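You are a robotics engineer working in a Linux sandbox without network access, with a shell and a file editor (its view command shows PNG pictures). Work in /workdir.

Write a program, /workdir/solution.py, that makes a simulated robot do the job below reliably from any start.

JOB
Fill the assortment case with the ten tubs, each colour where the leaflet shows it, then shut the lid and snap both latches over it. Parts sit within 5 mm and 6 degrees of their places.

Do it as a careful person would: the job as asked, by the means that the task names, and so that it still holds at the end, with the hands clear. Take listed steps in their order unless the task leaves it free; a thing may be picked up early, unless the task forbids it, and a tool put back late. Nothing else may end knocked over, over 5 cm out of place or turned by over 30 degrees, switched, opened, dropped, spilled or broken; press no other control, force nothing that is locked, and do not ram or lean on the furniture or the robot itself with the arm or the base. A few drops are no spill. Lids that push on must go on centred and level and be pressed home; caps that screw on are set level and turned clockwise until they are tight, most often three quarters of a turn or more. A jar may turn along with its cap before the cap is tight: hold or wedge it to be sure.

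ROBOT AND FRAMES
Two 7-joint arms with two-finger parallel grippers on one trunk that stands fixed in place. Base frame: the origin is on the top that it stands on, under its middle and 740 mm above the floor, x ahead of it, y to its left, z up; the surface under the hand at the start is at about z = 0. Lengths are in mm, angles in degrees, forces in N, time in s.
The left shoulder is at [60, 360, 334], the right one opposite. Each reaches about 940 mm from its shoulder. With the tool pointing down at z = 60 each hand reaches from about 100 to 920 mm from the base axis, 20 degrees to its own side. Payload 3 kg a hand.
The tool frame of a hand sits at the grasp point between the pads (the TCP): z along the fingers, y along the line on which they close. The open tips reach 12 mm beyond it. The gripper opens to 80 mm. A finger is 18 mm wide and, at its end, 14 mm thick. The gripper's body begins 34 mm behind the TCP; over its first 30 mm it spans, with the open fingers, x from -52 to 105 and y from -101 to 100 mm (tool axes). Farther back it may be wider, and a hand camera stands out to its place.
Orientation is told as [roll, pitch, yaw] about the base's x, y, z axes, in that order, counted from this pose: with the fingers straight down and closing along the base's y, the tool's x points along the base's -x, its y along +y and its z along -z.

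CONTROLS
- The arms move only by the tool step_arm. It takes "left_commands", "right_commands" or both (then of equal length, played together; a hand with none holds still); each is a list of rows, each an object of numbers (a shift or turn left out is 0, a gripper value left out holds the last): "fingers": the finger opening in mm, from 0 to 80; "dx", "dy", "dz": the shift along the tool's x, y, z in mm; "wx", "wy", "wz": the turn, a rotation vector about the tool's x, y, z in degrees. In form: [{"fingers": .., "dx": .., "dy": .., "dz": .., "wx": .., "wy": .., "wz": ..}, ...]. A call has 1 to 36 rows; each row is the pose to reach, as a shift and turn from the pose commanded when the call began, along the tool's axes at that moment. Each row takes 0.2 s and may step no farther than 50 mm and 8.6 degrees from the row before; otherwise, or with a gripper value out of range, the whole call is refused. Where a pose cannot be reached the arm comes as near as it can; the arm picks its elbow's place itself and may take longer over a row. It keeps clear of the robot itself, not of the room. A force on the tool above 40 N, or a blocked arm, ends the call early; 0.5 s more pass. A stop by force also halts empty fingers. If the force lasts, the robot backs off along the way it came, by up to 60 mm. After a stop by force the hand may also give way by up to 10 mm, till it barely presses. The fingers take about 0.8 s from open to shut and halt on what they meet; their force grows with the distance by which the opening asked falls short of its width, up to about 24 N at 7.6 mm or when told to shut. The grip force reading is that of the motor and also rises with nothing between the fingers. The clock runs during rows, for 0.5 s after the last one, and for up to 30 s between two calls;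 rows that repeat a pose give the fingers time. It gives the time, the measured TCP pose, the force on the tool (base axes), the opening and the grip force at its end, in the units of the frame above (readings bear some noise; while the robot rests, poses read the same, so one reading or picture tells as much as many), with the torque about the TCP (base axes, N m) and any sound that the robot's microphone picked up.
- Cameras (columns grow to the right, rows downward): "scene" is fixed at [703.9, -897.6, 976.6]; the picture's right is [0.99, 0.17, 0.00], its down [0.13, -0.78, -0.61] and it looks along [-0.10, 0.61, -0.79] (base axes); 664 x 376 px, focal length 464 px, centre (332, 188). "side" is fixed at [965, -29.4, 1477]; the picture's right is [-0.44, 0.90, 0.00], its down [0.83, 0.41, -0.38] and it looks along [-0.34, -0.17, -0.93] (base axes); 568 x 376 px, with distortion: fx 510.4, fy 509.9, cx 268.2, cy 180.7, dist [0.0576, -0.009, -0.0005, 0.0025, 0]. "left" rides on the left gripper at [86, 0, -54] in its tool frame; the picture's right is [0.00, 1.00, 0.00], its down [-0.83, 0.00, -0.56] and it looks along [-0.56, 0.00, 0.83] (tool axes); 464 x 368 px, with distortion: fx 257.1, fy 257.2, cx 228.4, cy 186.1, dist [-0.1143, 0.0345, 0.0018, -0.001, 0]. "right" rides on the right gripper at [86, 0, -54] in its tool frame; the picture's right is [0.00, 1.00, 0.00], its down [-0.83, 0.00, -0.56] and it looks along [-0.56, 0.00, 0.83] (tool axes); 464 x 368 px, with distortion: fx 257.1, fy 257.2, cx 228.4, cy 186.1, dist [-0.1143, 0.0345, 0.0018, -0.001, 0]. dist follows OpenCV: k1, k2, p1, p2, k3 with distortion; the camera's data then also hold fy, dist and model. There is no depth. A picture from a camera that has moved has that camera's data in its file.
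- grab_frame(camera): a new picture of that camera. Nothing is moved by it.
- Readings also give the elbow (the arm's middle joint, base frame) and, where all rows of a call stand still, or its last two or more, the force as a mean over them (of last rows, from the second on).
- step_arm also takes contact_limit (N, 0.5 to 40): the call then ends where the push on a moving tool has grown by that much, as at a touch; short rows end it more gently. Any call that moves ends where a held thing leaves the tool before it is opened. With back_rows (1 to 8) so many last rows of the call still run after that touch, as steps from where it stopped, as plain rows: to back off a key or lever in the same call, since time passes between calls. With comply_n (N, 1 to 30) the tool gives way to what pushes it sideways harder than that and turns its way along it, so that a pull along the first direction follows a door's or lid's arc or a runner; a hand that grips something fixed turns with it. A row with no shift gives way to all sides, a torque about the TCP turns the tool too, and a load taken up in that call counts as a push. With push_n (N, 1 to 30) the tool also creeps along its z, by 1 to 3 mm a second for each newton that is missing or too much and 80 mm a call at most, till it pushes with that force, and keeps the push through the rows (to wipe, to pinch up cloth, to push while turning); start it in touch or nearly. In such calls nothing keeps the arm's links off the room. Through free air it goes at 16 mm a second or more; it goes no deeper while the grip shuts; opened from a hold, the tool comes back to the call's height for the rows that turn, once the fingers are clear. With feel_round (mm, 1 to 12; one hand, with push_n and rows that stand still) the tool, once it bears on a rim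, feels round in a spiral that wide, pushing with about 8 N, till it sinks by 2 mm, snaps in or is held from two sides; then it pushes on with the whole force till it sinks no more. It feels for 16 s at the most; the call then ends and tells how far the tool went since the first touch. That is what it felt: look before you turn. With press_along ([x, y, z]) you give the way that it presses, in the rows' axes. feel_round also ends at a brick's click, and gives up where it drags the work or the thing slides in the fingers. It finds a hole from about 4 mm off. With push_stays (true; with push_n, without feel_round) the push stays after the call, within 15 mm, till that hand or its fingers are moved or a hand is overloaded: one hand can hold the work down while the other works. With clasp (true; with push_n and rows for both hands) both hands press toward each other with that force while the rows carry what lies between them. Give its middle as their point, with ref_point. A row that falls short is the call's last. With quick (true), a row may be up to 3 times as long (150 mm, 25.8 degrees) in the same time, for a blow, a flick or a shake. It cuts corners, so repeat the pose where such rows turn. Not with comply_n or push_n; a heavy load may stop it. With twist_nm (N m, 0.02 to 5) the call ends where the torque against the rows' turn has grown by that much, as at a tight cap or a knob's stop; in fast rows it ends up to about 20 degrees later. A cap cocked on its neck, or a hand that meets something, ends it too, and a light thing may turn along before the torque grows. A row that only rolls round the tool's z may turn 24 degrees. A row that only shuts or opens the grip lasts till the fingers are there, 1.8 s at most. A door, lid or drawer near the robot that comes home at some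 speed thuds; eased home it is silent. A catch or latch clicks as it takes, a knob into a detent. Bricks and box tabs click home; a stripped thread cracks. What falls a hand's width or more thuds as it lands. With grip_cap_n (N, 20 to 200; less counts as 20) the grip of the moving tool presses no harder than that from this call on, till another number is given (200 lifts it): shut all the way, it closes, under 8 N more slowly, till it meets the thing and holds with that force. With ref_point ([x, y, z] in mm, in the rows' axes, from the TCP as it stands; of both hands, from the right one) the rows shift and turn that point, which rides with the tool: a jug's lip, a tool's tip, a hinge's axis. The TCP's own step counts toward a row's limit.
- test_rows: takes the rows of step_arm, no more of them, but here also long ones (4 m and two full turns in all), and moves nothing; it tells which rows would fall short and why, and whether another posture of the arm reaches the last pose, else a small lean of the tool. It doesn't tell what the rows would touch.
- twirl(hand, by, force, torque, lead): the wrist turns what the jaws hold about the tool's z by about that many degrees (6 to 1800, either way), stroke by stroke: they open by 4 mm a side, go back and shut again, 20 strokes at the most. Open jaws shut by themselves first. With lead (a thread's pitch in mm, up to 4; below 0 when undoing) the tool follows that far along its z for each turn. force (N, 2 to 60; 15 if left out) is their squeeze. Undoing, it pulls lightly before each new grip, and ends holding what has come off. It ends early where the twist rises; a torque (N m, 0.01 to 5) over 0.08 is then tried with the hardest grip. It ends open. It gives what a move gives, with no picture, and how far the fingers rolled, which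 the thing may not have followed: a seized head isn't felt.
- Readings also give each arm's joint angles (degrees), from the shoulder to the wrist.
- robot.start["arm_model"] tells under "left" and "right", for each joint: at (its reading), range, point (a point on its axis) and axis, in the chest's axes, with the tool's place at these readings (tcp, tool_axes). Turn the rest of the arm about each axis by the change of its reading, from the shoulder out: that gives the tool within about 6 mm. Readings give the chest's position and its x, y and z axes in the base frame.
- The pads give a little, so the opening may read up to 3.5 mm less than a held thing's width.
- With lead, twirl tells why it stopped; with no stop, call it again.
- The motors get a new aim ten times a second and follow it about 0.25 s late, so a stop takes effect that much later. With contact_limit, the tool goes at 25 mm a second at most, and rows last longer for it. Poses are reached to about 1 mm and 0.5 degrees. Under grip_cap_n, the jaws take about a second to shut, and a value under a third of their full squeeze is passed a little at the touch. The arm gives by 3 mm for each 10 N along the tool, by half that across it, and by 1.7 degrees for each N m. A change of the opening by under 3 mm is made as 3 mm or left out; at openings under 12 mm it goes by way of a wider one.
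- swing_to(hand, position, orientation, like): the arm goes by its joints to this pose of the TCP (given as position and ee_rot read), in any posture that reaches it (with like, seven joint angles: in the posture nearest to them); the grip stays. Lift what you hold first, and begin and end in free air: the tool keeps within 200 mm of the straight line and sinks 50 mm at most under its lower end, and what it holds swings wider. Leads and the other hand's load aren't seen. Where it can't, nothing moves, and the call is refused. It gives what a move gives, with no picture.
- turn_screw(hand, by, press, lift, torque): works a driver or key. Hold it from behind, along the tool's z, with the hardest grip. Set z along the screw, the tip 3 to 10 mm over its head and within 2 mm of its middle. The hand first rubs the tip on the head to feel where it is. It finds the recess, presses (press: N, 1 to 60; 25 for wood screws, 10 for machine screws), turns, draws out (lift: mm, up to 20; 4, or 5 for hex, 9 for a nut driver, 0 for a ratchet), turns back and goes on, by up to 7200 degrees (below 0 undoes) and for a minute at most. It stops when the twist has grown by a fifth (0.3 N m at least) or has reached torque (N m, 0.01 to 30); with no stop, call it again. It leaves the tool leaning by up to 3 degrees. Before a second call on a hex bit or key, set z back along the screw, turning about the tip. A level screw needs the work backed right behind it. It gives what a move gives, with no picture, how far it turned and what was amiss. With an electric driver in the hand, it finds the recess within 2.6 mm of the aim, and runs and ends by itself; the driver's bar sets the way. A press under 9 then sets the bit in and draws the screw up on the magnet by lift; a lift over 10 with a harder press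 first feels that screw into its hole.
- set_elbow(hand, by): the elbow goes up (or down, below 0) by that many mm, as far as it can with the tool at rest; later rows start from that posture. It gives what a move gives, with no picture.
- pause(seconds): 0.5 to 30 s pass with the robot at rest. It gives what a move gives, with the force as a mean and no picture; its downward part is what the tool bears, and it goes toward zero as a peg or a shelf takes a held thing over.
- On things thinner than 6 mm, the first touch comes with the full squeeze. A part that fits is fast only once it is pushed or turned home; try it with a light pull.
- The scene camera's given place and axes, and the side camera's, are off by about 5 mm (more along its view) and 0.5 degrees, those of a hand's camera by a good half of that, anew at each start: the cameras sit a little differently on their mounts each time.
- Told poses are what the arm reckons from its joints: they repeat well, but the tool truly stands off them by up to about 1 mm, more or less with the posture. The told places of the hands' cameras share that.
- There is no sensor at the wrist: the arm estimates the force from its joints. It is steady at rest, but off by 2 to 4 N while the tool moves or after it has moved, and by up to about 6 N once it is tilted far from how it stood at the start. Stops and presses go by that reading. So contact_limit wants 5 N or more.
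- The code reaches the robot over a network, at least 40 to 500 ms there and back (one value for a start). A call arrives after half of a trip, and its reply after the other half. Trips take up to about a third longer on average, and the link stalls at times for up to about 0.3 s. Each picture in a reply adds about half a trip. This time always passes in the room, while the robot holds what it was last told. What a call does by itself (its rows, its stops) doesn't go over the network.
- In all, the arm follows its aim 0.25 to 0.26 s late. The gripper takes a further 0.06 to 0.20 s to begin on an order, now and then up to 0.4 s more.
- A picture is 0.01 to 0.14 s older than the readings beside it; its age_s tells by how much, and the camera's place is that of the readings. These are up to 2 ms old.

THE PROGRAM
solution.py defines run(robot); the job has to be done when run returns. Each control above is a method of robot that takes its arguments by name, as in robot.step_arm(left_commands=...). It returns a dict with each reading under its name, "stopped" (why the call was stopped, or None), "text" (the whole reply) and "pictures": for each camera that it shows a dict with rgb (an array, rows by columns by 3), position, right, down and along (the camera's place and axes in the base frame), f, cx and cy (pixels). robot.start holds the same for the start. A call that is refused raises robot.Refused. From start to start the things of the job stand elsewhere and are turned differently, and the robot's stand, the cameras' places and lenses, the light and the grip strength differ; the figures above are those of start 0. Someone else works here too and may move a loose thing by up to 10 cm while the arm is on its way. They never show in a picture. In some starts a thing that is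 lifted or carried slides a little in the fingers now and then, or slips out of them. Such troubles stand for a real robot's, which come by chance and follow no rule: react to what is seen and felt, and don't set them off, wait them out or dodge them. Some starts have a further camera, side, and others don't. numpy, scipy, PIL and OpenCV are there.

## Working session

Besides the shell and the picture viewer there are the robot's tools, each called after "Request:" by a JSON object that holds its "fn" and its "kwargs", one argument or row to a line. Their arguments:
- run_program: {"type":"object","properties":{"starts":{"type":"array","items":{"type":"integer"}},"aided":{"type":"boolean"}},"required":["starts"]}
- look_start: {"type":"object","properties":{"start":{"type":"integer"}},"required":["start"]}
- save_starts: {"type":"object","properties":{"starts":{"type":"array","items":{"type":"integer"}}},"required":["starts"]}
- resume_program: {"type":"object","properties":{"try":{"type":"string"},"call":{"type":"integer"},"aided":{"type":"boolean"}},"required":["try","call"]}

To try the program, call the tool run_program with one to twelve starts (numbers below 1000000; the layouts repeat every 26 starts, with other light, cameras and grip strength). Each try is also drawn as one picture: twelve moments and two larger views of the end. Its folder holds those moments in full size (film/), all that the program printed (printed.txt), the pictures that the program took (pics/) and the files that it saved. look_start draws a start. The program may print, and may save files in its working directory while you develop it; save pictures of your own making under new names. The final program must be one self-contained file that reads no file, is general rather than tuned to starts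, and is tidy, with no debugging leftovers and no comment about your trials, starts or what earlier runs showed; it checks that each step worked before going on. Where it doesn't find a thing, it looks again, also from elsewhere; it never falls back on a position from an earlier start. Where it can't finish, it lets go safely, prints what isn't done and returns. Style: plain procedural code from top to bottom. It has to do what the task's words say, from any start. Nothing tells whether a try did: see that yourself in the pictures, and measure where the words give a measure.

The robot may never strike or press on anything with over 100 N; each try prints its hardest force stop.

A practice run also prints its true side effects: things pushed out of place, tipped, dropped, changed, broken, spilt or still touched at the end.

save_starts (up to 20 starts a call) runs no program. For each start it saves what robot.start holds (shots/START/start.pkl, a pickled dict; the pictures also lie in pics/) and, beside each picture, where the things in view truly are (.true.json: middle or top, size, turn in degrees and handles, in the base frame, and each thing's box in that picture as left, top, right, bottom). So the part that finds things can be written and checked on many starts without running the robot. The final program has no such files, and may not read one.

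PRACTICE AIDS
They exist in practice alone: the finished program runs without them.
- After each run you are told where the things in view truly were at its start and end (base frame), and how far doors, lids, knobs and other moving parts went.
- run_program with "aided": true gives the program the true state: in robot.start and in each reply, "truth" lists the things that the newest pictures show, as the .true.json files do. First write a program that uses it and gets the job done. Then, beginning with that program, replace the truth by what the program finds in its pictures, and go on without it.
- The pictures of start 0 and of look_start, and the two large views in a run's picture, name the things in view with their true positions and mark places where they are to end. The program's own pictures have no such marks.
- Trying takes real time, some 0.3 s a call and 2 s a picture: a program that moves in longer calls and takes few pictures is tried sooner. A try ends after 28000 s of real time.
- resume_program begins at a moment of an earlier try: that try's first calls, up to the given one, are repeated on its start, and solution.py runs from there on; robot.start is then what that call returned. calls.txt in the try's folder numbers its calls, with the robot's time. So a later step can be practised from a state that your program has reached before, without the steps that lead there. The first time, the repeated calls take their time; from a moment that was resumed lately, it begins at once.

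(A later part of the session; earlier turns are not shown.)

```bash
cd /workdir; cat src/f_plan.py src/g_look.py
```

```text
# ---------------------------------------------------------------- planning; a cost of inf means that it can't be done

HOVER = 100
PITCHES = (0, 10, -10, 20, -20, 30, -30, 38, -38, 46, -46, 52, -52)
DEPTH_COSTS = {5: 0, 10: 2, -1: 4}
TIPS = block((-9, 9), (-14, 14), (-5, 12))


def reach(hand, place):
    return np.linalg.norm(place[:2] - S["shoulder"][hand][:2])


def nearer_hand(place):
    return min(HANDS, key=lambda hand: reach(hand, place))


def reach_cost(hand, pose):
    angles = posture(hand, pose)
    if angles is None or gap(arm_solids(hand, angles), things()) < 5:
        return np.inf
    return 0.1 * max(reach(hand, pose[:3, 3]) - 700, 0) + 0.1 * max(abs(angles[6] + 45) - 110, 0) + 5 * (angles[2] != 0)


def grips(tub):
    """Ways to hold a tub, the plainest first: cost, the tool's pose in the tub's frame, and the width between the pads."""
    half, up, found = TUB[tub["colour"]]["solid"].max(0), tub["pose"][2, :3], []
    for face, across, flip in itertools.product(range(3), range(3), (1, -1)):
        if face == across or abs(up[face]) < 0.5 or half[across] > 30:
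            continue
        square, y, z = np.eye(4), flip * np.eye(3)[across], -np.sign(up[face]) * np.eye(3)[face]
        square[:3, :3] = np.transpose([np.cross(y, z), y, z])
        for pitch, depth, offset in itertools.product(PITCHES, DEPTH_COSTS, (0, 10, -10)):
            grip = square @ frame((offset, 0, depth - half[face]), (0, pitch, 0))
            pose = tub["pose"] @ grip
            lean = np.degrees(np.arccos(np.clip(-pose[2, 2], -1, 1)))
            misses = sum(abs(pose - missed)[:3, :3].max() < 0.3 and abs(pose - missed).max() < 20 for missed in S["missed"])
            if lean < 54:
                cost = 0.1 * abs(pitch) + 0.1 * lean + 0.4 * abs(offset) + DEPTH_COSTS[depth] + 10 * misses
                found.append((cost, grip, 2 * half[across]))
    return sorted(found, key=lambda entry: entry[0])


def way_in(tub, grip, width):
    """The best straight way to a grip and back: cost, the shift out to where the hand hovers, the fingers' opening."""
    pose, body, others = tub["pose"] @ grip, tub_solid(tub), things(tub)
    best = np.inf, None, None
    for cost, way in enumerate((-pose[:3, 2], UP)):
        shifts = [way * part * HOVER for part in (0, 0.15, 0.35, 0.65, 1)] + [way * HOVER + UP * rise for rise in (40, 90)]
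        for spare in (16, 9):
            hand = hand_solids(pose, width + spare)
            room = gap([hand + shift for shift in shifts], [TABLE_TOP, body, *others])
            total = 2 * cost + 2.5 * max(7.5 - room, 0)
            if room > 2 and total < best[0] and gap([body + shift for shift in shifts], others) > min(gap(body, others), 4) - 2:
                best = total, way * HOVER, width + spare
        if best[0] < 2:
            break
    return best


def best_release(hand, colour, grip, width, slot):
    """Where to let a tub go so that it drops into its pocket: cost and the tool's pose.

    The tub may lean toward the latches, about its front edge, to keep the hand clear of the lid.
    """
    around, best = things(), (np.inf, None)
    for flip, (roll, shift, rises) in itertools.product((0, 180), ((0, 0, range(2, 27, 2)), (5, 1.8, range(10, 25, 2)),
                                                                  (28, 2.3, range(4, 11, 2)))):
        found = np.inf, None
        for rise in reversed(rises):
            edge = frame((slot["place"][0], slot["place"][1] - 24.3 + shift, FLOOR + rise), (roll, 0, 0))
            pose = S["case"] @ edge @ frame((0, 24.3, 22), (0, 0, flip))
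            room = gap([hand_solids(shifted(pose @ grip, UP * height), width + 16) for height in (0, 20, 50)], around)
            if room < 1.5 or gap(apply(pose, TUB[colour]["solid"]), around) < -0.6:
                break
            cost = 0.2 * rise + 0.7 * roll + 3 * max(3.5 - room, 0)
            if cost < found[0]:
                found = cost, pose @ grip
        if found[0] < best[0]:
            turning = 0.05 * apart(tool(hand), found[1])[1] * bool(S["held"])
            best = min(best, (found[0] + turning + reach_cost(hand, found[1]), found[1]), key=lambda entry: entry[0])
    return best


def turns_left(colour, pose):
    """How many quarter turns stand a tub up from the side on which it would come to rest."""
    axis = abs(pose[2, :3]).argmax()
    if axis == 2:
        return 0 if pose[2, 2] > 0 else 2
    return 2 if axis == 1 and colour in BIG else 1


def best_pitch(colour, grip):
    """How to lean the tool to set a tub down most nearly upright: cost, pitch, and the tool's height as the tub touches."""
    found = [(np.inf, 0, 0)]
    for pitch in range(-52, 53, 4):
        hand = tool_pose((0, 0, 0), 0, pitch)
        pose = hand @ inverse(grip)
        tilt = np.degrees(np.arccos(min(abs(pose[2, :3]).max(), 1)))
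        if tilt < 24:
            height = -apply(pose, TUB[colour]["solid"])[:, 2].min()
            if hand_solids(hand, 70)[..., 2].min() + height > 14:
                found.append((60 * turns_left(colour, pose) + 0.5 * tilt + 0.1 * abs(pitch), pitch, height))
    return min(found)


def best_spot(hand, colour, grip):
    """The tool's pose as a tub touches the table at an even, open place from which it can go on to the case, or None."""
    cost, pitch, height = best_pitch(colour, grip)
    around, takers = things(), (hand, nearer_hand(S["case"][:3, 3]))
    rated = []
    for rough, place in S["spots"] if cost < np.inf else ():
        room = gap(block((-35, 35), (-35, 35), (0, 200)) + place, around, 70)
        stretch = max(abs(reach(taker, place) - 560) for taker in takers)
        if room > 10 and stretch < 220:
            rated.append((100 * rough - 0.6 * room + 0.3 * max(stretch - 100, 0) + 0.03 * apart(tool(hand), frame(place))[0], place))
    for _, place in sorted(rated, key=lambda entry: entry[0])[:12]:
        outward = np.degrees(np.arctan2(*(place - S["shoulder"][hand])[1::-1]))
        for yaw in sorted(outward + np.arange(0, 360, 45), key=lambda yaw: abs(wrap(yaw - lean_and_yaw(tool(hand))[1]))):
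            pose = tool_pose(place + UP * height, yaw, pitch)
            if gap([hand_solids(shifted(pose, UP * rise), 80) for rise in (0, 60, 120)], around) > 10 and reach_cost(hand, pose) < 12:
                return pose
    return None


def plan_move(tub, slot):
    """The best way to take a tub to its pocket, or without a slot to a better place on the table. None if there is none."""
    best = dict(cost=np.inf)
    for cost, grip, width in grips(tub):
        if cost >= best["cost"]:
            break
        if not slot:
            cost += best_pitch(tub["colour"], grip)[0]
        if cost >= best["cost"] or slot and grip[2, 3] < 11.5:
            continue
        tight, back, spread = way_in(tub, grip, width)
        for hand in HANDS if cost + tight < best["cost"] else ():
            pose = tub["pose"] @ grip
            total = cost + tight + 2 * (hand != S["hand"]) + reach_cost(hand, pose)
            if slot and total < best["cost"]:
                total += best_release(hand, tub["colour"], grip, width, slot)[0]
            if total < best["cost"] and posture(hand, shifted(pose, back)) is not None:
                best = dict(cost=total, tub=tub, slot=slot, hand=hand, grip=grip, width=width, back=back, spread=spread)
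    return best if best["cost"] < np.inf else None


def open_pairs():
    """The empty pockets that may be filled now, each with its tub. A big tub at the back needs the pockets before it empty."""
    empty, pairs = [slot for slot in S["slots"] if not slot["filled"]], []
    for colour in COLOURS:
        slots, tubs = ([entry for entry in entries if entry["colour"] == colour] for entries in (empty, S["tubs"]))
        pairs += min((list(zip(order, tubs)) for order in itertools.permutations(slots)), key=lambda chosen: sum(
            apart(seat_pose(slot), tub["pose"])[0] ** 2 for slot, tub in chosen))
    first = [slot["place"][0] for slot in empty if slot["colour"] in BIG and slot["place"][1] > 0]
    return [(slot, tub) for slot, tub in pairs if slot["place"][1] > 0 or all(abs(slot["place"][0] - x) > 55 for x in first)]


def lid_arc(flip, first_roll):
    """Poses and openings by which the fingers, astride the lid's tab, tip the lid over and let it down gently."""
    poses, widths = [], []
    for angle in np.interp(np.arange(36), (0, 5, 11, 17, 23, 28, 35), (LID_OPEN, 80, 40, 15, 6, 2, -2)):
        width = np.interp(angle, (10, 60), (40, 22))
        tab = apply(frame(HINGE, (-angle, 0, 0)), (0, -LID_REACH, 0))
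        offset = 0, np.interp(angle, (85, LID_OPEN), (width / 2, 0)), np.interp(angle, (0, 70), (2, -2))
        roll = np.interp(angle, (0, 70, LID_OPEN), (30, max(10, first_roll), first_roll))
        poses.append(S["case"] @ frame(tab, (roll, 0, 0)) @ tool_pose(offset, flip))
        widths.append(width)
    return poses, widths


def plan_lid():
    """The hand that shuts the lid, with its poses and openings, or None."""
    best, found = np.inf, None
    for hand, flip, first_roll in itertools.product(HANDS, (0, 180), (-10, 5, 20)):
        poses, widths = lid_arc(flip, first_roll)
        cost = 0.3 * (first_roll + 10) + max(reach_cost(hand, pose) for pose in poses[::7])
        if cost < best and gap([apply(pose, HAND) for pose in poses[:8]], things()) > 8:
            best, found = cost, (hand, poses, widths)
    return found


def tip_pose(turn, x, y, z, toward):
    """The tool in the case's frame with its shut tips at x, reaching as far as y (toward is 1 or -1) and down to z."""
    tips = apply(turn, TIPS)
    return S["case"] @ shifted(turn, (x - tips[4:, 0].mean(), y - toward * (toward * tips[:, 1]).max(), z - tips[:, 2].min()))


def latch_arc(turn, x):
    """Poses by which a fingertip raises a latch by its free end until it rests before the snap."""
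    angles = np.radians(np.linspace(LATCH_OPEN, 8, 10))
    ends = np.c_[LATCH_Y - 1.5 - LATCH_REACH * np.sin(angles), LATCH_Z + LATCH_REACH * np.cos(angles)]
    return [tip_pose(turn, x, y, z - 8, 1) for y, z in [ends[0] - (8, 0), *ends]]


def plan_latch(x):
    """Unlike ways to snap a latch, the best first: the hand and poses that push it, and the other's pose behind the case."""
    around, outward, options = things(), S["case"][:3, 1], {}
    for hand, pushes in itertools.product(HANDS, (True, False)):
        options[hand, pushes] = []
        for yaw, sway, lean in itertools.product((0, 30, -30, 60, -60, 180), (0, 18, -18), (0,) if pushes else (15, 28)):
            turn = frame(turn=(-lean, 0, 0)) @ frame(turn=(0, sway, 0)) @ tool_pose((0, 0, 0), yaw + (90 if pushes else -90))
            poses = latch_arc(turn, x) if pushes else [tip_pose(turn, x, 61, 38, -1)]
            last = shifted(poses[-1], outward * 12 * pushes)
            cost = 0.15 * min(abs(yaw), 70) + 0.4 * abs(sway) + 0.1 * lean + reach_cost(hand, last)
            clear = gap(hand_solids(shifted(poses[0], outward * 4 * (not pushes)), 0), around) > 4
            if cost < np.inf and clear and posture(hand, poses[0]) is not None:
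                options[hand, pushes].append((cost, poses, [*hand_solids(last, 0), *arm_solids(hand, posture(hand, last))]))
    plans = []
    for hand in HANDS:
        for pusher, backer in itertools.product(options[hand, True], options[other_hand(hand), False]):
            room = gap(pusher[2], backer[2], 50)
            if room > 3:
                plans.append((pusher[0] + backer[0] - 0.3 * room, hand, pusher[1], backer[1][0]))
    unlike = []
    for _, hand, arc, backing in sorted(plans, key=lambda plan: plan[0]):
        if all(hand != other[0] or apart(arc[0], other[1][0])[1] + apart(backing, other[2])[1] > 70 for other in unlike):
            unlike.append((hand, arc, backing))
    return unlike


# ---------------------------------------------------------------- looking about

SWEEPS = ((530, 0), (620, 25), (430, -25))


def view_pose(place, distance, yaw, pitch):
    """The tool's pose in which the hand's camera looks at a place from that far."""
    pose = tool_pose(place, yaw, pitch)
    return shifted(pose, -pose[:3, :3] @ (CAMERA_AT + CAMERA_ALONG * distance))


def views_round(hand, place, distance, pitch=10):
    return [view_pose(place, distance, yaw if hand == "right" else -yaw, pitch) for yaw in (0, 90, 180, -60, 45)]


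def look_from(hand, poses, most=9):
    """Pictures from the first so many of these poses that the hand can get to."""
    take_turn(hand)
    pics = []
    for pose in poses:
        if len(pics) < most and reach_cost(hand, pose) < np.inf and gap(hand_solids(pose, 80), things()) > 20:
            if travel(hand, pose, None if S["held"] else 80):
                pics.append(snap(hand))
            elif S["held"] and not holding(hand):
                break
    return pics


def sweep(x, yaw):
    """Pictures of the whole table."""
    return [pic for hand, ys in zip(HANDS, ((-620, -450, -280, -110), (210, 40, -130)))
            for pic in look_from(hand, [tool_pose((x, y, 350), yaw, 20) for y in ys])]


def read_leaflet():
    for hand, x, y, yaw in (("left", 480, 60, -170), ("left", 520, 170, -160), ("left", 470, -50, -185), ("right", 520, -60, 165)):
        pics = look_from(hand, [tool_pose((x, y, 350), yaw, -5)])
        found = pics and find_leaflet(pics)
        if found:
            S["leaflet"], S["slots"] = found
            return True
    return False


def calibrate(hand, pics):
    """Works out how a hand's camera sits on its mount from the case and the upright tubs, seen from several sides."""
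    pics = [pic for pic in pics if pic["hand"] == hand]
    lidless = [masked(pic, apply(S["case"], lid_solids(S["lid"]))) for pic in pics]
    tubs = [(TUB[tub["colour"]], tub["colour"], tub["pose"], LOOSE, lidless) for tub in S["tubs"] if tub["pose"][2, 2] > 0.8]
    S["case"] = refine([case_thing(S["case"], pics), *tubs], (7, 4, 3, 2, 2), hand)[0][0]


def survey():
    """Finds the case, the leaflet's plan, the tubs and free places. True if the case and the plan were found."""
    pics = []
    for x, yaw in SWEEPS:
        if S["case"] is None:
            pics += sweep(x, yaw)
            S["case"] = find_case(pics, TABLE)
    if S["case"] is None or not read_leaflet():
        return False
    find_missing(pics, TABLE)
    for hand in reversed(HANDS):
        pics += look_from(hand, views_round(hand, apply(S["case"], 30 * UP), 350), 3)
        calibrate(hand, pics)
    S["tubs"] = []
    find_missing(pics, TABLE)
    S["spots"] = find_spots(pics)
    return True


def search_near(place):
    """Looks for missing tubs round a place."""
    place, hand = np.array([*place[:2], 25]), nearer_hand(place)
    pics = look_from(hand, views_round(hand, place, 310, 5), 3)
    if pics:
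        find_missing(pics, area_round(frame(place), 170), close=True)


def search():
    """Looks for missing tubs behind, before and in the case, then all over the table."""
    for place in ((-70, 110, 0), (70, 110, 0), (0, -60, 0)):
        if missing_colours():
            search_near(apply(S["case"], place))
    for x, yaw in SWEEPS:
        if missing_colours():
            find_missing(sweep(x, yaw), TABLE)


def locate_case(hand, yaw):
    """Looks down on the case and brings its pose up to date, also if it was moved. Gives the last picture, or None."""
    pics = []
    for _ in range(3):
        yaws = sorted(heading(S["case"]) + np.array([90, -90]), key=lambda other: abs(wrap(other - yaw)))
        above = [view_pose(apply(S["case"], (0, -20, 330)), 0, other, 20) for other in yaws]
        pics = look_from(hand, above + views_round(hand, apply(S["case"], 30 * UP), 350), 1)
        if not pics:
            return None
        load = [held_solid(pics[0]["tool"])] if S["held"] else []
        shape, colour, pose, spread, clear = case_thing(S["case"], pics, load)
        pose, doubt = refine([(shape, colour, pose, spread, clear)], (6, 3, 2, 2))[0]
        if quality(shape, pose, clear, colour, 0.3) > 0.7 and doubt[:2].max() < 0.6:
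            S["case"] = pose
            return pics[0]
        pics += look_from(hand, views_round(hand, apply(S["case"], 30 * UP), 420), 2)
        pics = [masked(pic, [held_solid(pic["tool"])] if S["held"] else []) for pic in pics]
        pose = find_case(pics, area_round(S["case"], 160))
        if pose is not None:
            S["case"] = refine([case_thing(pose, pics)], (6, 3, 2))[0][0]
    return None


def seated(slot, pics):
    """Whether the pictures show the right tub level in a pocket, and the pose that fits it best."""
    colour, seat = slot["colour"], seat_pose(slot)
    pose, merit = refit(TUB[colour]["top"], colour, seat, (3, 3, 3, 3, 3, 3), pics, (7, 4, 2, 2))
    distance, angle = apart(seat @ frame(22 * UP), pose @ frame(22 * UP))
    return merit > 0.5 and distance < 3.5 and angle < 4.5, pose
```

```bash
cd /workdir; cat src/h_job.py src/z_dev.py
```

```text
# ---------------------------------------------------------------- filling the case

def forget(tub):
    S["tubs"] = [other for other in S["tubs"] if other is not tub]


def holding(hand):
    return bool(S["held"]) and -8 < opening(hand) - S["held"]["width"] < 4


def check_hold(hand, pic):
    """Measures how the tub sits in the fingers. False if it is gone or can't be made out."""
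    if not holding(hand):
        return False
    held = S["held"]
    across = abs(held["grip"][:3, 1])
    pose, merit = refit(TUB[held["colour"]], held["colour"], pic["tool"] @ inverse(held["grip"]),
                        np.r_[4 - 3 * across, 1.5 + 6 * across], [pic], (16, 9, 5, 3, 2))
    if merit > 0.45:
        held["grip"] = inverse(pose) @ pic["tool"]
    return merit > 0.45


def take(plan):
    """Looks at a tub once more from close by, grips it and lifts it. True if it is in the fingers."""
    hand, tub, grip, colour = plan["hand"], plan["tub"], plan["grip"], plan["tub"]["colour"]
    planned = tub["pose"] @ grip
    take_turn(hand)
    if not travel(hand, shifted(planned, plan["back"]), plan["spread"], [planned]):
        S["missed"].append(planned)
        return False
    pic = unhidden(snap(hand), tub["pose"][:3, 3], things(tub))
    seen, merit = refit(TUB[colour], colour, tub["pose"], LOOSE, [pic], (9, 5, 3, 2))
    if merit < 0.55:
        S["missed"].append(planned)
        forget(tub)
        return False
    if merit >= 0.55:
        tub["pose"] = seen
    pose = tub["pose"] @ grip
    cost, back, spread = way_in(tub, grip, plan["width"])
    if cost == np.inf or max(apart(pose, planned)) > 12:
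        return False
    play(hand, glide(tool(hand), shifted(pose, back), 15) + glide(shifted(pose, back), shifted(pose, 0.4 * back), 20), spread)
    forget(tub)
    if feel(hand, pose) < 3:
        set_fingers(hand, 0)
        S["held"] = dict(colour=colour, grip=grip, width=plan["width"], origin=pose)
    if not holding(hand):
        S["missed"].append(pose)
        set_fingers(hand, spread)
        S["held"] = None
    move(hand, shifted(tool(hand), back), 12)
    return holding(hand)


def let_go(hand):
    set_fingers(hand, S["held"]["width"] + 16)
    S["held"] = None
    move(hand, shifted(tool(hand), 80 * UP), 15)


def release_for(hand, slot):
    """The tool's poses with the held tub just over the case and at its release, or None."""
    held = S["held"]
    release = best_release(hand, held["colour"], held["grip"], held["width"], slot)[1]
    return None if release is None else (shifted(release, UP * (RIM + 12 - held_solid(release)[:, 2].min())), release)


def put_in(hand, slot):
    """Lowers the held tub into its pocket and lets it go. False if it is still held or was lost on the way."""
    for _ in range(3):
        poses = release_for(hand, slot)
        pic = poses and locate_case(hand, lean_and_yaw(poses[1])[1])
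        poses = pic and check_hold(hand, pic) and release_for(hand, slot)
        if not poses or not travel(hand, poses[0], onward=poses[1:]) or not check_hold(hand, snap(hand)):
            return False
        poses = release_for(hand, slot)
        if not poses or max(apart(tool(hand), poses[0])) > 14:
            continue
        move(hand, poses[0])
        feel(hand, poses[1])
        if not holding(hand):
            move(hand, shifted(tool(hand), 80 * UP))
            return False
        if held_solid(tool(hand))[:, 2].min() < RIM - 12:
            let_go(hand)
            return True
        move(hand, shifted(poses[0], 20 * UP))
    return False


def press_home(hand, slot, pose):
    """Presses on a tub that stands proud, and draws it toward its place."""
    top = apply(pose, TUB[slot["colour"]]["solid"][4:])
    high = (top.mean(0) + top[top[:, 2].argmax()]) / 2
    toward = (seat_pose(slot)[:3, 3] - apply(pose, -22 * UP)) * [1, 1, 0]
    for yaw in (90, -90):
        touch = frame(high + 12 * UP, (0, 0, heading(S["case"]))) @ tool_pose((0, 0, 0), yaw, -12 * np.sign(yaw) - 10 * (yaw < 0))
        if gap(apply(touch, HAND), things()) > 3 and travel(hand, shifted(touch, 25 * UP), 0, [touch]):
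            feel(hand, shifted(touch, -5 * UP), 10)
            move(hand, shifted(tool(hand), np.clip(toward, -4, 4) - 1.5 * UP))
            move(hand, shifted(tool(hand), 80 * UP))
            set_fingers(hand, 80)
            return


def check_seat(hand, slot):
    """Marks a pocket as filled if its tub is seen to sit in it, if need be after pressing it home."""
    good, pose = seated(slot, [snap(hand)])
    for presses_left in (2, 1, 0):
        if good:
            break
        good, pose = seated(slot, look_from(hand, views_round(hand, seat_pose(slot)[:3, 3], 290, 15), 2))
        if not good and presses_left and apart(pose, seat_pose(slot))[0] < 12:
            press_home(hand, slot, pose)
    slot["filled"] = good


def set_down(hand):
    """Stands the held tub on a free place, or else where it came from, and lets it go once it touches."""
    for _ in range(3):
        spot = best_spot(hand, S["held"]["colour"], S["held"]["grip"])
        pose = S["held"]["origin"] if spot is None else spot
        if travel(hand, shifted(pose, 65 * UP), onward=[pose]) and holding(hand):
            check_hold(hand, snap(hand))
            feel(hand, shifted(pose, -8 * UP), 6)
            if holding(hand) and (spot is None or held_solid(tool(hand))[:, 2].min() < 22):
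                let_go(hand)
                return
            move(hand, shifted(pose, 80 * UP))
        if not holding(hand):
            return
        S["spots"] = [(rough, place) for rough, place in S["spots"] if np.linalg.norm((place - pose[:3, 3])[:2]) > 70]


def next_move():
    """The next tub to move: into its pocket, else to a better place, else out of the way of one that can't be had."""
    pairs = open_pairs()
    for slot, tub in pairs:
        if not tub["sure"]:
            return dict(tub=tub)
        plan = plan_move(tub, slot) or S["detours"].count(tub["colour"]) < 7 and plan_move(tub, None)
        if plan:
            return plan
    for _, tub in pairs:
        for other in sorted(S["tubs"], key=lambda other: apart(other["pose"], tub["pose"])[0]):
            plan = other is not tub and apart(other["pose"], tub["pose"])[0] < 130 and plan_move(other, None)
            if plan:
                return plan
    return None


def move_tub(plan):
    """Carries a plan out. Wherever the tub doesn't end in its pocket, it is looked for again."""
    tub, place = plan["tub"], plan["tub"]["pose"][:3, 3]
    missing = len(missing_colours())
    if "hand" not in plan:
        forget(tub)
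    elif take(plan):
        if plan["slot"] and put_in(plan["hand"], plan["slot"]):
            check_seat(plan["hand"], plan["slot"])
        elif holding(plan["hand"]):
            S["detours"].append(tub["colour"])
            set_down(plan["hand"])
        place = tool(plan["hand"])[:3, 3]
    if holding(S["hand"]):
        return
    S["held"] = None
    if len(missing_colours()) > missing:
        search_near(place)
    if len(missing_colours()) > missing:
        search()


def all_seated():
    """Looks the filled case over from several sides. A pocket whose tub doesn't sit in it counts as empty again."""
    hand = nearer_hand(S["case"][:3, 3])
    pic = locate_case(hand, 0)
    pics = [pic] * bool(pic) + look_from(hand, views_round(hand, apply(S["case"], 40 * UP), 300, 15), 2)
    for slot in S["slots"]:
        good, pose = seated(slot, pics)
        if not good:
            press_home(hand, slot, pose)
            check_seat(hand, slot)
    return all(slot["filled"] for slot in S["slots"])


def fill_case():
    search()
    for _ in range(60):
        if all(slot["filled"] for slot in S["slots"]) and all_seated():
            return True
        plan = next_move()
        if plan is None:
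            locate_case(nearer_hand(S["case"][:3, 3]), 0)
            search()
            plan = next_move()
        if plan is None:
            return False
        move_tub(plan)
        if S["held"]:
            return False
    return False


# ---------------------------------------------------------------- the lid and the latches

def lid_height(hand, limit):
    """Feels with the shut fingertips how high the lid's front stands."""
    turn = frame(turn=turn_of(inverse(S["case"]) @ tool(hand)))
    touch = tip_pose(turn, 0, -60, LID_TOP, -1)
    play(hand, glide(tool(hand), shifted(touch, 22 * UP), 15), 0)
    feel(hand, shifted(touch, -8 * UP), limit)
    height = LID_TOP + tool(hand)[2, 3] - touch[2, 3]
    move(hand, shifted(touch, 30 * UP))
    return height


def shut_lid():
    for _ in range(3):
        plan = plan_lid()
        plan = plan and locate_case(plan[0], lean_and_yaw(plan[1][0])[1]) and plan_lid()
        if not plan:
            continue
        hand, poses, widths = plan
        take_turn(hand)
        if not travel(hand, shifted(poses[0], 50 * UP), widths[0], poses):
            continue
        if feel(hand, poses[0]) > 3 or not play(hand, poses, widths):
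            move(hand, shifted(tool(hand), 70 * UP))
            continue
        front = shifted(tool(hand), -10 * S["case"][:3, 1])
        play(hand, [front, *glide(front, shifted(front, 35 * UP), 15)])
        height = lid_height(hand, 7)
        if height > LID_TOP + 2:
            height = lid_height(hand, 22)
        move(hand, shifted(tool(hand), 60 * UP))
        if height > LID_TOP - 3.5:
            S["lid"] = 0
            return height < LID_TOP + 3
    return False


def come_down(hand, poses, away):
    """Brings shut fingers down beside the case, from the given side, to the first of some poses."""
    near = shifted(poses[0], 10 * away)
    if not travel(hand, shifted(near, 20 * away + 70 * UP), 0, [near, *poses]):
        return False
    return move(hand, near) and move(hand, poses[0], 4) and apart(tool(hand), poses[0])[0] < 2.5


def take_places(hand, arc, backing):
    """Brings one hand before a latch and the other behind the case, whichever has to go first."""
    jobs = [(other_hand(hand), [backing], S["case"][:3, 1]), (hand, arc, -S["case"][:3, 1])]
    for first, second in (jobs, jobs[::-1]):
        take_turn(first[0])
        if come_down(*first) and come_down(*second):
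            return True
        draw_back(hand)
    return False


def draw_back(hand):
    """Takes both hands off the case, the given one to its front."""
    low = [(mover, side * S["case"][:3, 1]) for mover, side in ((hand, -1), (other_hand(hand), 1)) if tool(mover)[2, 3] < 90]
    for mover, away in low:
        move(mover, shifted(tool(mover), 22 * away), 5)
    for mover, away in low:
        move(mover, shifted(tool(mover), 20 * away + 80 * UP))


def push_latch(hand, arc):
    """Raises a latch and pushes it on in small steps. True if it clicked."""
    back, unloaded = S["case"][:3, 1], force(hand)
    S["heard"] = ""
    going = play(hand, arc)
    for _ in range(24):
        if going and "click" not in S["heard"] and (unloaded - force(hand)) @ back < 35:
            going = move(hand, shifted(tool(hand), 2 * back))
    draw_back(hand)
    return "click" in S["heard"]


def snap_latch(x):
    for attempt in range(5):
        plans = locate_case(nearer_hand(S["case"][:3, 3]), 0) and plan_latch(x)
        if plans and take_places(*plans[attempt % len(plans)]) and push_latch(*plans[attempt % len(plans)][:2]):
            S["latches"][x] = 0
            return True
    return False


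# ---------------------------------------------------------------- the job

def do_job():
    """Gives what was left undone, or None."""
    for hand in reversed(HANDS):
        move(hand, raised(tool(hand), 380))
    if not survey():
        return "nothing was done: the case or the leaflet's plan wasn't found"
    if not fill_case():
        empty = ", ".join(slot["colour"] for slot in S["slots"] if not slot["filled"])
        return f"tubs not seated ({empty}); the lid and the latches are open"
    if not shut_lid():
        return "the lid isn't shut and the latches are open"
    left = [x for x in LATCH_X if not snap_latch(x)]
    return f"{len(left)} of the two latches didn't click" if left else None


def clear_away():
    """Sets down what is still held and takes both hands out of the way."""
    hand = S["hand"]
    if holding(hand):
        feel(hand, shifted(tool(hand), -UP * tool(hand)[2, 3]), 6)
        let_go(hand)
    for hand in (*HANDS, HANDS[0]):
        park(hand)


def run(robot):
    start = robot.start
    chest = frame(start["chest position"])
    chest[:3, :3] = np.transpose(start["chest axes"])
    S.clear()
    S.update(robot=robot, now=dict(start), chest=chest, hand="right", heard="", wood={}, case=None, leaflet=None,
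             slots=[], tubs=[], spots=[], held=None, missed=[], detours=[], lid=LID_OPEN,
             latches={x: LATCH_OPEN for x in LATCH_X}, eye={hand: np.eye(4) for hand in HANDS})
    S["shoulder"] = {hand: arm(hand, joints(hand))[1][1] for hand in HANDS}
    S["mount"] = {hand: inverse(tool(hand)) @ told_pose(start["pictures"][hand]) for hand in HANDS}
    try:
        undone = do_job()
    except robot.Refused as refusal:
        undone = f"the job was broken off, as a call was refused ({refusal})"
    clear_away()
    print(f"Not done: {undone}." if undone else "Done: ten tubs seated, the lid shut and both latches snapped.")


import pickle, time, traceback, copy
np.set_printoptions(suppress=True, linewidth=200, precision=1)
D = dict(n=0, truth=[], depth=0, states={}, log=open("log.txt", "w"))
def say(*a):
    print(f"{D['n']:4d} {S['now']['clock']:5.0f}s" + " " * D["depth"], *a, file=D["log"], flush=True)
def state():
    return copy.deepcopy({k: v for k, v in S.items() if k not in ("robot", "now", "spots")})
class Proxy:
    def __init__(s, robot): s.r = robot; s.start = robot.start; s.Refused = robot.Refused
    def __getattr__(s, name):
        def call(**k):
            try: r = getattr(s.r, name)(**k)
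            except s.r.Refused as e:
                D["n"] += 1; say("REFUSED", name, str(e)[:200]); raise
            D["n"] += 1
            if r.get("truth"): D["truth"] = r["truth"]
            if name == "grab_frame": D["states"][D["n"]] = dict(S=state(), width=opening(k["camera"]), hand=k["camera"], truth=r.get("truth"), raw={a: b for a, b in r["pictures"][k["camera"]].items() if a != "rgb"})
            if name == "swing_to": say("swing", k["hand"], np.array(k["like"]), "->", np.array(r[k["hand"] + "_joint angles"]))
            if r.get("stopped"): say("STOP", str(r["stopped"])[:110])
            if r.get("heard"): say("heard", r["heard"])
            if name == "step_arm":
                h = "left" if "left_commands" in k else "right"; row = k[h + "_commands"][-1]
                goal = tool(h) @ frame([row.get(a, 0) for a in ("dx", "dy", "dz")], [row.get(a, 0) for a in ("wx", "wy", "wz")])
                miss = np.linalg.norm(goal[:3, 3] - r[h + "_position"])
                if miss > 3 and not r.get("stopped"): say("SHORT", h, round(miss, 1), np.array(r[h + "_joint angles"]), r["text"][:200].replace("\n", " "))
            return r
        return call
def true_of(name, place):
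    c = [t for t in D["truth"] if t["name"] == name]
    return min(c, key=lambda t: np.linalg.norm(np.subtract(t["centre"], place))) if c else None
def tub_text(colour, pose):
    t = true_of(colour + " tub", pose[:3, 3])
    text = f"{colour} {pose[:3, 3]} tilt{np.degrees(np.arccos(min(pose[2, 2], 1))):.0f}"
    return text + (f" err{pose[:3, 3] - t['centre']} tilt{t['tilt']:.0f}" if t else "")
def case_text():
    t = true_of("assortment case", (0, 0, 0))
    if not t or S["case"] is None: return str(S["case"] is not None and S["case"][:2, 3])
    E = inverse(frame([*t["centre"][:2], 0], (0, 0, t["yaw"])) @ frame((0, 2.7, 0))) @ S["case"]
    return f"case {S['case'][:2, 3]} {heading(S['case']):.1f} err{E[:2, 3]} {heading(E):.1f}"
def hook(name, before=None, after=None):
    f = globals()[name]
    def g(*a, **k):
        if before: say(name, before(*a, **k))
        D["depth"] += 1
        try: r = f(*a, **k)
        finally: D["depth"] -= 1
        text = after(r, *a, **k) if after else None
        if text is not None: say(name, "=", text)
        return r
    globals()[name] = g
_quality = quality
def quality(*a, **k):
    D["q"] = _quality(*a, **k); return D["q"]
hook("survey", None, lambda r: f"{r} {case_text()} eye {[np.r_[e[:3, 3], turn_of(e)] for e in S['eye'].values()]} missing {missing_colours()} spots {len(S['spots'])}")
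hook("move_tub", lambda p: tub_text(p["tub"]["colour"], p["tub"]["pose"]) + (f" {p['hand']} cost{p['cost']:.0f} w{p['width']:.0f} at{p['grip'][:3, 3]} -> {p['slot']['place'] if p['slot'] else 'spot'}" if "hand" in p else " study"))
hook("refit", None, lambda r, shape, colour, pose, *a: f"q{r[1]:.2f} moved{(inverse(pose) @ r[0])[:3, 3]}{turn_of(inverse(pose) @ r[0])} " + tub_text(colour, r[0]))
hook("take", None, lambda r, p: f"{r} w{opening(p['hand'])}")
hook("locate_case", None, lambda r, *a: f"{bool(r)} q{D['q']:.2f} {case_text()}")
hook("feel", None, lambda r, h, *a: f"left {r:.1f} F{force(h)}" + (f" low{held_solid(tool(h))[:, 2].min():.0f}" if S["held"] else ""))
hook("put_in", None, lambda r, *a: r)
hook("check_seat", None, lambda r, h, slot: slot["filled"])
hook("press_home", lambda *a: "")
hook("set_down", lambda *a: "")
hook("search_near", lambda p: p, lambda r, p: f"missing {missing_colours()} " + (tub_text(S["tubs"][-1]["colour"], S["tubs"][-1]["pose"]) if S["tubs"] else ""))
hook("search", None, lambda r: f"missing {missing_colours()}")
hook("sweep", lambda *a: a)
hook("travel", None, lambda r, h, goal, *a, **k: None if r else f"FAILED {h} {goal[:3, 3]} at {tool(h)[:3, 3]} {joints(h)}")
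hook("all_seated", None, lambda r: r)
hook("lid_height", None, lambda r, *a: f"{r:.1f}")
hook("shut_lid", None, lambda r: r)
hook("take_places", None, lambda r, h, *a: f"{r} {h}")
hook("draw_back", lambda h: f"F{force(h)} at{apply(inverse(S['case']), tool(h)[:3, 3])}")
hook("snap_latch", None, lambda r, x: r)
_run = run
def run(robot):
    try: _run(Proxy(robot))
    except Exception:
        traceback.print_exc(file=D["log"]); print("CRASH", traceback.format_exc()[-300:])
    D["log"].flush()
    pickle.dump(dict(states=D["states"], end=state(), spots=S["spots"]), open("states.pkl", "wb"))
```

```bash
cd /workdir; ls runs/013*; wc -l runs/013*/log.txt; head -120 runs/013_start9/log.txt | cut -c1-200
```

```text
runs/013_start0:
calls.txt
film
film.png
log.txt
pics
printed.txt
solution.py
states.pkl

runs/013_start21:
calls.txt
film
film.png
log.txt
pics
printed.txt
solution.py
states.pkl

runs/013_start9:
calls.txt
film
film.png
log.txt
pics
printed.txt
solution.py
states.pkl
  201 runs/013_start0/log.txt
  142 runs/013_start21/log.txt
  744 runs/013_start9/log.txt
 1087 total
   2     3s  sweep (530, 0)
  33    59s   SHORT left 3.4 [-26.7 -16.3  -9.  134.   -2.6  62.  -34.1] clock: 65.4 left_position: [429.7, 630.3, 346.6] left_ee_rot: [-0.2, -0.2, 0.0] left_ft_force: [-0.1, -0.3, -2.9] left_torque: 
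  35    66s   SHORT right 3.4 [ -2.9 -27.9  24.2 150.2  15.5  66.3  10.1] clock: 69.3 left_position: [430.0, 630.2, 350.2] left_ee_rot: [0.2, 0.1, -0.1] left_ft_force: [-1.3, 0.5, -3.5] left_torque: [
  41    77s survey = True case [ 452.3 -214. ] -67.7 err[-2.9  0.9] 0.3 eye [array([ 2.9, -2.3, -5.1, -0.2, -0. , -0.8]), array([-2.4, -0.7,  2.1,  0.1,  0. ,  0.1])] missing [] spots 359
  41    77s search = missing []
  41    77s move_tub orange [ 422.6 -541.5   32.3] tilt3 err[ 0.6  3.5 -1.7] tilt0 right cost33 w55 at[ 0.  0. 23.] -> [-82.  28.]
  44    92s   refit = q0.98 moved[-2.4  0.1  1.3][-0.7  2.5 -0.2] orange [ 422.6 -543.9   33.4] tilt1 err[ 0.6  1.1 -0.6] tilt0
  46    97s   feel = left 1.3 F[-0.5  0.   1.5]
  48   101s  take = True w54.2
  51   106s   locate_case = True q0.95 case [ 451.9 -214.1] -67.6 err[-2.9  0.6] 0.4
  51   106s   refit = q0.97 moved[ 0.4 -1.4  4.9][ 0.3 -1.5  0.3] orange [ 488.5 -198.2  233.4] tilt11 err[-0.5  2.8 -0.6] tilt12
  51   106s  put_in = False
  51   106s  set_down 
  52   106s    SHORT right 3.5 [-31.1  36.3  -3.2 100.3  -4.5  49.4 -40.4] clock: 110.0 left_position: [430.3, 629.8, 350.1] left_ee_rot: [0.2, 0.2, -0.1] left_ft_force: [-2.1, 0.8, -3.0] left_torque:
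  54   111s   refit = q1.00 moved[-0.1  0.   0. ][-0.1  0.  -0.2] orange [ 590.8 -728.6   87.9] tilt1 err[ 0.8  2.4 -1.1] tilt0
  55   111s    STOP stopped in row 19 (right hand): the force on the tool changed by as much as was asked; the commanded pose now 
  55   116s   feel = left 6.9 F[-0.1  0.1 -0.8] low-1
  57   119s  search_near [ 590.2 -729.8  119.7]
  63   126s    swing right [ -81.5   53.5   76.3   81.5  -51.1   79.3 -186.7] -> [ -81.    51.8   74.3   81.6  -49.    78.2 -187.5]
  65   130s  search_near = missing [] orange [ 591.4 -728.9   22.4] tilt0 err[0.4 2.1 0.4] tilt0
  65   130s move_tub orange [ 591.4 -728.9   22.4] tilt0 err[0.4 2.1 0.4] tilt0 right cost30 w55 at[ 0.  0. 23.] -> [-82.  28.]
  67   137s   refit = q0.97 moved[ 0.6 -0.4 -1. ][ 0.2 -0.8  0.1] orange [ 592.  -729.2   21.4] tilt1 err[ 1.   1.8 -0.6] tilt0
  69   141s   feel = left 0.4 F[-1.5  1.9  1.3]
  71   145s  take = True w54.2
  72   145s     SHORT right 3.8 [-51.4  11.9  74.4 124.3 -11.1  73.7   7.7] clock: 148.7 left_position: [430.2, 630.0, 350.0] left_ee_rot: [0.2, 0.2, -0.1] left_ft_force: [-0.8, 0.7, -1.6] left_torque
  74   150s   locate_case = True q0.97 case [ 452.  -213.9] -67.8 err[-3.   0.7] 0.2
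  74   150s   refit = q1.00 moved[-1.5  1.5  1. ][-0.3  0.3  0.2] orange [ 482.9 -199.8  230.5] tilt20 err[-0.1  3.2  0.5] tilt20
  76   153s    swing right [-85.6  58.  121.3 153.7 -73.4  57.1 -30.5] -> [-85.3  58.4 121.2 153.8 -73.9  57.5 -30.2]
  79   161s   refit = q0.97 moved[ 0.2 -0.1 -0.2][ 0.6  0.  -0.1] orange [ 437.7 -130.6   93.8] tilt28 err[-0.3  0.4  0.8] tilt27
  81   165s   feel = left 0.7 F[-0.8  0.4 -1.1] low17
  83   168s  put_in = True
  84   168s   refit = q0.74 moved[ 2.9  1.  -0.7][0.2 0.2 0.1] orange [ 449.  -129.7   28.2] tilt0 err[-0.   0.3  0.2] tilt0
  84   168s  check_seat = True
  84   168s move_tub white [419.   95.6  32.6] tilt1 err[ 1.   0.6 -1.4] tilt0 right cost17 w55 at[-10.   0.  17.] -> [ 82. -28.]
  88   175s   refit = q0.76 moved[1.5 1.6 1.8][ 0.4 -0.7  0.2] white [417.4  97.   34.4] tilt0 err[-0.6  2.   0.4] tilt0
  90   180s   feel = left 0.8 F[-1.4 -0.4  1.6]
  92   184s  take = True w54.2
  96   190s   locate_case = True q0.98 case [ 451.4 -213.6] -67.8 err[-2.3  0.8] 0.2
  96   190s   refit = q0.63 moved[1.8 1.6 0.1][ 0.2  1.7 -0.3] white [ 495.9 -194.4  230. ] tilt22 err[1.9 3.6 1. ] tilt20
  99   195s   refit = q0.38 moved[-2.7 -0.8  0.1][ 0.2 -1.4  0.3] white [ 453.7 -297.6   84.7] tilt1 err[0.7 1.4 0.7] tilt1
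  99   195s  put_in = False
  99   195s  set_down 
 103   200s   refit = q0.45 moved[-0.5 -1.1  1.1][-0.4 -4.4 -0.2] white [ 592.8 -741.1   90.2] tilt3 err[ 0.8 -1.1  1.2] tilt0
 104   200s    STOP stopped in row 19 (right hand): the force on the tool changed by as much as was asked; the commanded pose now 
 104   205s   feel = left 7.4 F[-0.6  0.7 -0.9] low-1
 106   208s  search_near [ 589.9 -729.5  119.3]
 112   218s  search_near = missing [] white [ 591.7 -736.8   23.7] tilt1 err[0.7 2.2 1.7] tilt0
 112   218s move_tub white [ 591.7 -736.8   23.7] tilt1 err[0.7 2.2 1.7] tilt0 right cost12 w55 at[ 0.  0. 17.] -> [ 82. -28.]
 115   224s   refit = q0.95 moved[ 0.5 -1.2 -1.8][-0.1  0.6 -0.1] white [ 590.6 -737.5   21.9] tilt1 err[-0.4  1.5 -0.1] tilt0
 117   229s   feel = left 0.6 F[-0.9  0.6  1. ]
 119   234s  take = True w55.0
 122   239s   locate_case = True q0.88 case [ 451.4 -213.5] -67.9 err[-2.3  0.8] 0.1
 122   239s   refit = q0.67 moved[ 2.2 -1.1  0.6][ 1.1 -0.7 -0.2] white [ 488.5 -196.4  236.5] tilt1 err[-0.5  1.6  1.5] tilt0
 125   244s   refit = q0.50 moved[-0.8 -0.3  0.3][-1.2  1.   0.3] white [ 455.6 -299.4   86.6] tilt4 err[-1.4  0.6  0.6] tilt4
 127   248s   feel = left 1.0 F[-1.6 -0.2 -0.3] low30
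 129   251s  put_in = True
 130   251s   refit = q1.00 moved[ 1.8  1.  -2.2][ 1.1  0.5 -0.1] white [ 458.1 -301.3   27.9] tilt1 err[ 0.1  1.7 -0.1] tilt0
 130   251s  check_seat = True
 130   251s move_tub red [ 430.3 -406.8   34.7] tilt1 err[0.3 2.2 0.7] tilt0 right cost15 w40 at[ 0.  0. 17.] -> [102.5  28. ]
 132   258s   refit = q0.96 moved[ 1.2  0.1 -0.9][ 0.6  1.5 -1. ] red [ 431.1 -407.7   33.9] tilt0 err[ 1.1  1.3 -0.1] tilt0
 134   263s   feel = left 0.3 F[-2.1 -0.6  1.9]
 136   267s  take = True w39.8
 137   267s     SHORT right 3.4 [-61.2  38.1  90.1 123.1 -33.1  82.5  26.2] clock: 269.8 left_position: [430.1, 630.4, 350.3] left_ee_rot: [0.2, 0.2, -0.1] left_ft_force: [0.9, -0.4, -0.9] left_torque
 139   271s   locate_case = True q0.93 case [ 451.1 -213.6] -67.8 err[-2.4  0.5] 0.2
 139   271s   refit = q0.98 moved[-1.  -0.   0.8][ 0.4 -0.5 -0.4] red [ 483.1 -198.   238.3] tilt29 err[0.1 2.  0.3] tilt30
 142   274s   refit = q0.98 moved[ 0.1 -1.1  0.3][-0.4  0.1  0.6] red [ 514.6 -298.1   84.9] tilt1 err[0.6 0.9 0.9] tilt1
 144   278s   feel = left 0.4 F[-1.8  1.1  2.1] low28
 146   281s  put_in = True
 147   281s   refit = q0.94 moved[ 0.6 -4.   3.7][-1.   2.1  1.3] red [ 512.4 -300.    34. ] tilt2 err[-3.6  0.   6. ] tilt0
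 151   287s   refit = q0.72 moved[-0.2  0.3 -0.9][ 2.7 -0.8 -0.8] red [ 516.1 -297.6   29.4] tilt3 err[0.1 2.4 1.4] tilt0
 151   287s  check_seat = True
 151   287s move_tub red [512.3  63.6  35.5] tilt1 err[-0.7  0.6  1.5] tilt0 right cost6 w40 at[  0. -10.  17.] -> [-102.5  -28. ]
 154   293s   refit = q0.96 moved[ 0.4  0.5 -1.2][-1.1 -1.  -0. ] red [511.7  64.   34.3] tilt0 err[-1.3  1.   0.3] tilt0
 156   298s   feel = left 0.6 F[-2.   1.4  0. ]
 158   301s  take = True w39.8
 161   308s   locate_case = True q0.92 case [ 451.5 -213.5] -67.8 err[-2.4  0.9] 0.2
 161   308s   refit = q0.89 moved[-1.6 -1.3  0.4][ 0.4 -0.2  0.1] red [ 496.2 -193.8  234.3] tilt9 err[0.2 2.2 1.3] tilt10
 164   311s   refit = q0.97 moved[ 0.2 -0.5  0.4][-0.2 -0.3  0. ] red [ 387.1 -130.4   84.6] tilt0 err[0.1 1.6 0.6] tilt1
 166   312s    STOP stopped in row 12 (right hand): the force on the tool changed by as much as was asked; the commanded pose now 
 166   315s   feel = left 17.0 F[-1.2  0.5  1.5] low27
 168   318s  put_in = True
 169   318s   refit = q0.81 moved[ 0.5  2.8 -1. ][ 5.  -1.2 -1.1] red [ 389.6 -128.6   29.2] tilt5 err[2.6 2.4 1.2] tilt0
 173   324s   refit = q0.75 moved[0.7 2.  0.1][ 5.3 -1.8 -1.2] red [ 389.  -129.    30.4] tilt5 err[2.  2.  2.4] tilt0
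 173   324s   press_home 
 175   326s     STOP stopped in row 8 (right hand): the force on the tool changed by as much as was asked; the commanded pose now l
 175   329s    feel = left 4.1 F[-2.7 -2.1  5. ]
 182   338s   refit = q0.75 moved[ 0.5  1.9 -0.3][ 5.  -3.1 -0.9] red [ 388.9 -128.9   30. ] tilt6 err[2.9 2.1 2. ] tilt0
 182   338s   press_home 
 184   341s     STOP stopped in row 8 (right hand): the force on the tool changed by as much as was asked; the commanded pose now l
 184   344s    feel = left 4.5 F[-1.9 -0.6  2. ]
 191   353s   refit = q0.73 moved[ 0.2  1.6 -0.3][ 4.2 -1.6 -0.7] red [ 388.5 -128.7   30. ] tilt4 err[2.5 2.3 2. ] tilt0
 191   353s  check_seat = False
 191   353s  search_near [ 387.4 -155.3  229.6]
 197   363s  search_near = missing [] red [ 387.8 -129.3   31. ] tilt5 err[1.8 1.7 3. ] tilt0
 197   363s move_tub red [ 387.8 -129.3   31. ] tilt5 err[1.8 1.7 3. ] tilt0 right cost12 w40 at[ 0.  0. 17.] -> spot
 199   374s   refit = q0.77 moved[-1.  -3.  -2.2][-5.   2.8 -0.6] red [ 391.1 -129.1   29. ] tilt10 err[5.1 1.9 1. ] tilt0
 199   374s  take = False w55.8
 199   374s move_tub red [ 391.1 -129.1   29. ] tilt10 err[5.1 1.9 1. ] tilt0 left cost14 w40 at[ 0.  0. 17.] -> spot
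 200   374s    SHORT right 3.0 [-120.5   76.2  113.   118.7  -65.9  102.7    3.6] clock: 379.9 left_position: [430.4, 630.3, 349.9] left_ee_rot: [0.2, 0.2, -0.1] left_ft_force: [0.6, 0.6, -1.7] left_t
 203   386s   refit = q0.97 moved[-0.   5.9 -2.5][ 9.8 -2.7  1.2] red [ 386.2 -131.2   25.5] tilt0 err[ 0.2 -0.2 -2.5] tilt0
 203   386s  take = False w56.2
 203   386s move_tub red [ 386.2 -131.2   25.5] tilt0 err[ 0.2 -0.2 -2.5] tilt0 left cost13 w40 at[ 0.  0. 17.] -> spot
 205   394s   refit = q0.82 moved[-0.6 -5.2  1.3][-5.7  2.6 -1. ] red [ 391.2 -129.8   26.8] tilt6 err[ 5.2  1.2 -1.2] tilt0
 207   399s   feel = left 1.1 F[-0.2  0.2 -1.6]
 209   405s   SHORT left 3.1 [ 56.7  20.4   0.8 123.   -9.5  34.   86.6] clock: 407.6 left_position: [377.2, -126.4, 139.9] left_ee_rot: [-1.9, -5.5, 21.5] left_ft_force: [-0.1, 0.8, -11.0] left_torqu
 209   408s  take = False w49.5
 209   408s  search_near [ 386.2 -131.2   25.5]
 210   408s    SHORT left 7.7 [ 23.9 -28.2 -54.9 133.  -24.   65.9 -17.3] clock: 412.1 left_position: [430.1, 632.6, 342.7] left_ee_rot: [-0.8, -0.7, 0.0] left_ft_force: [-0.4, -0.3, -0.5] left_torque
 218   424s  search_near = missing [] red [ 458.1 -155.3   39. ] tilt22 err[-0.9  0.7  2. ] tilt21
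 218   424s move_tub yellow [484.5 134.   33.1] tilt1 err[ 0.5 -0.  -0.9] tilt0 right cost0 w40 at[ 0.  0. 17.] -> spot
 220   438s   refit = q0.92 moved[ 1.1 -0.6  2.3][-1.2 -0.   0. ] yellow [483.4 134.6  35.4] tilt0 err[-0.6  0.6  1.4] tilt0
 222   442s   feel = left 0.8 F[-0.7  0.   1.4]
 224   447s  take = True w39.4
 224   447s  set_down 
 226   448s    SHORT right 4.1 [-94.2  79.7 100.1  95.5 -79.   98.8 -96.7] clock: 453.0 left_position: [430.1, 630.5, 349.5] left_ee_rot: [-0.1, 0.2, 0.0] left_ft_force: [-0.8, -0.7, -1.3] left_torque
 228   455s   refit = q0.88 moved[1.2 0.4 0.1][-0.4 -0.2  0.4] yellow [ 589.5 -729.3   87.3] tilt0 err[-1.5 -0.3  1.3] tilt1
 229   455s    STOP stopped in row 19 (right hand): the force on the tool changed by as much as was asked; the commanded pose now 
 229   460s   feel = left 9.5 F[-0.1 -0.8  1. ] low1
 231   463s  search_near [ 589.3 -730.2  120.4]
 237   473s  search_near = missing [] yellow [ 591.  -727.5   23.9] tilt2 err[1.  1.5 1.9] tilt0
```

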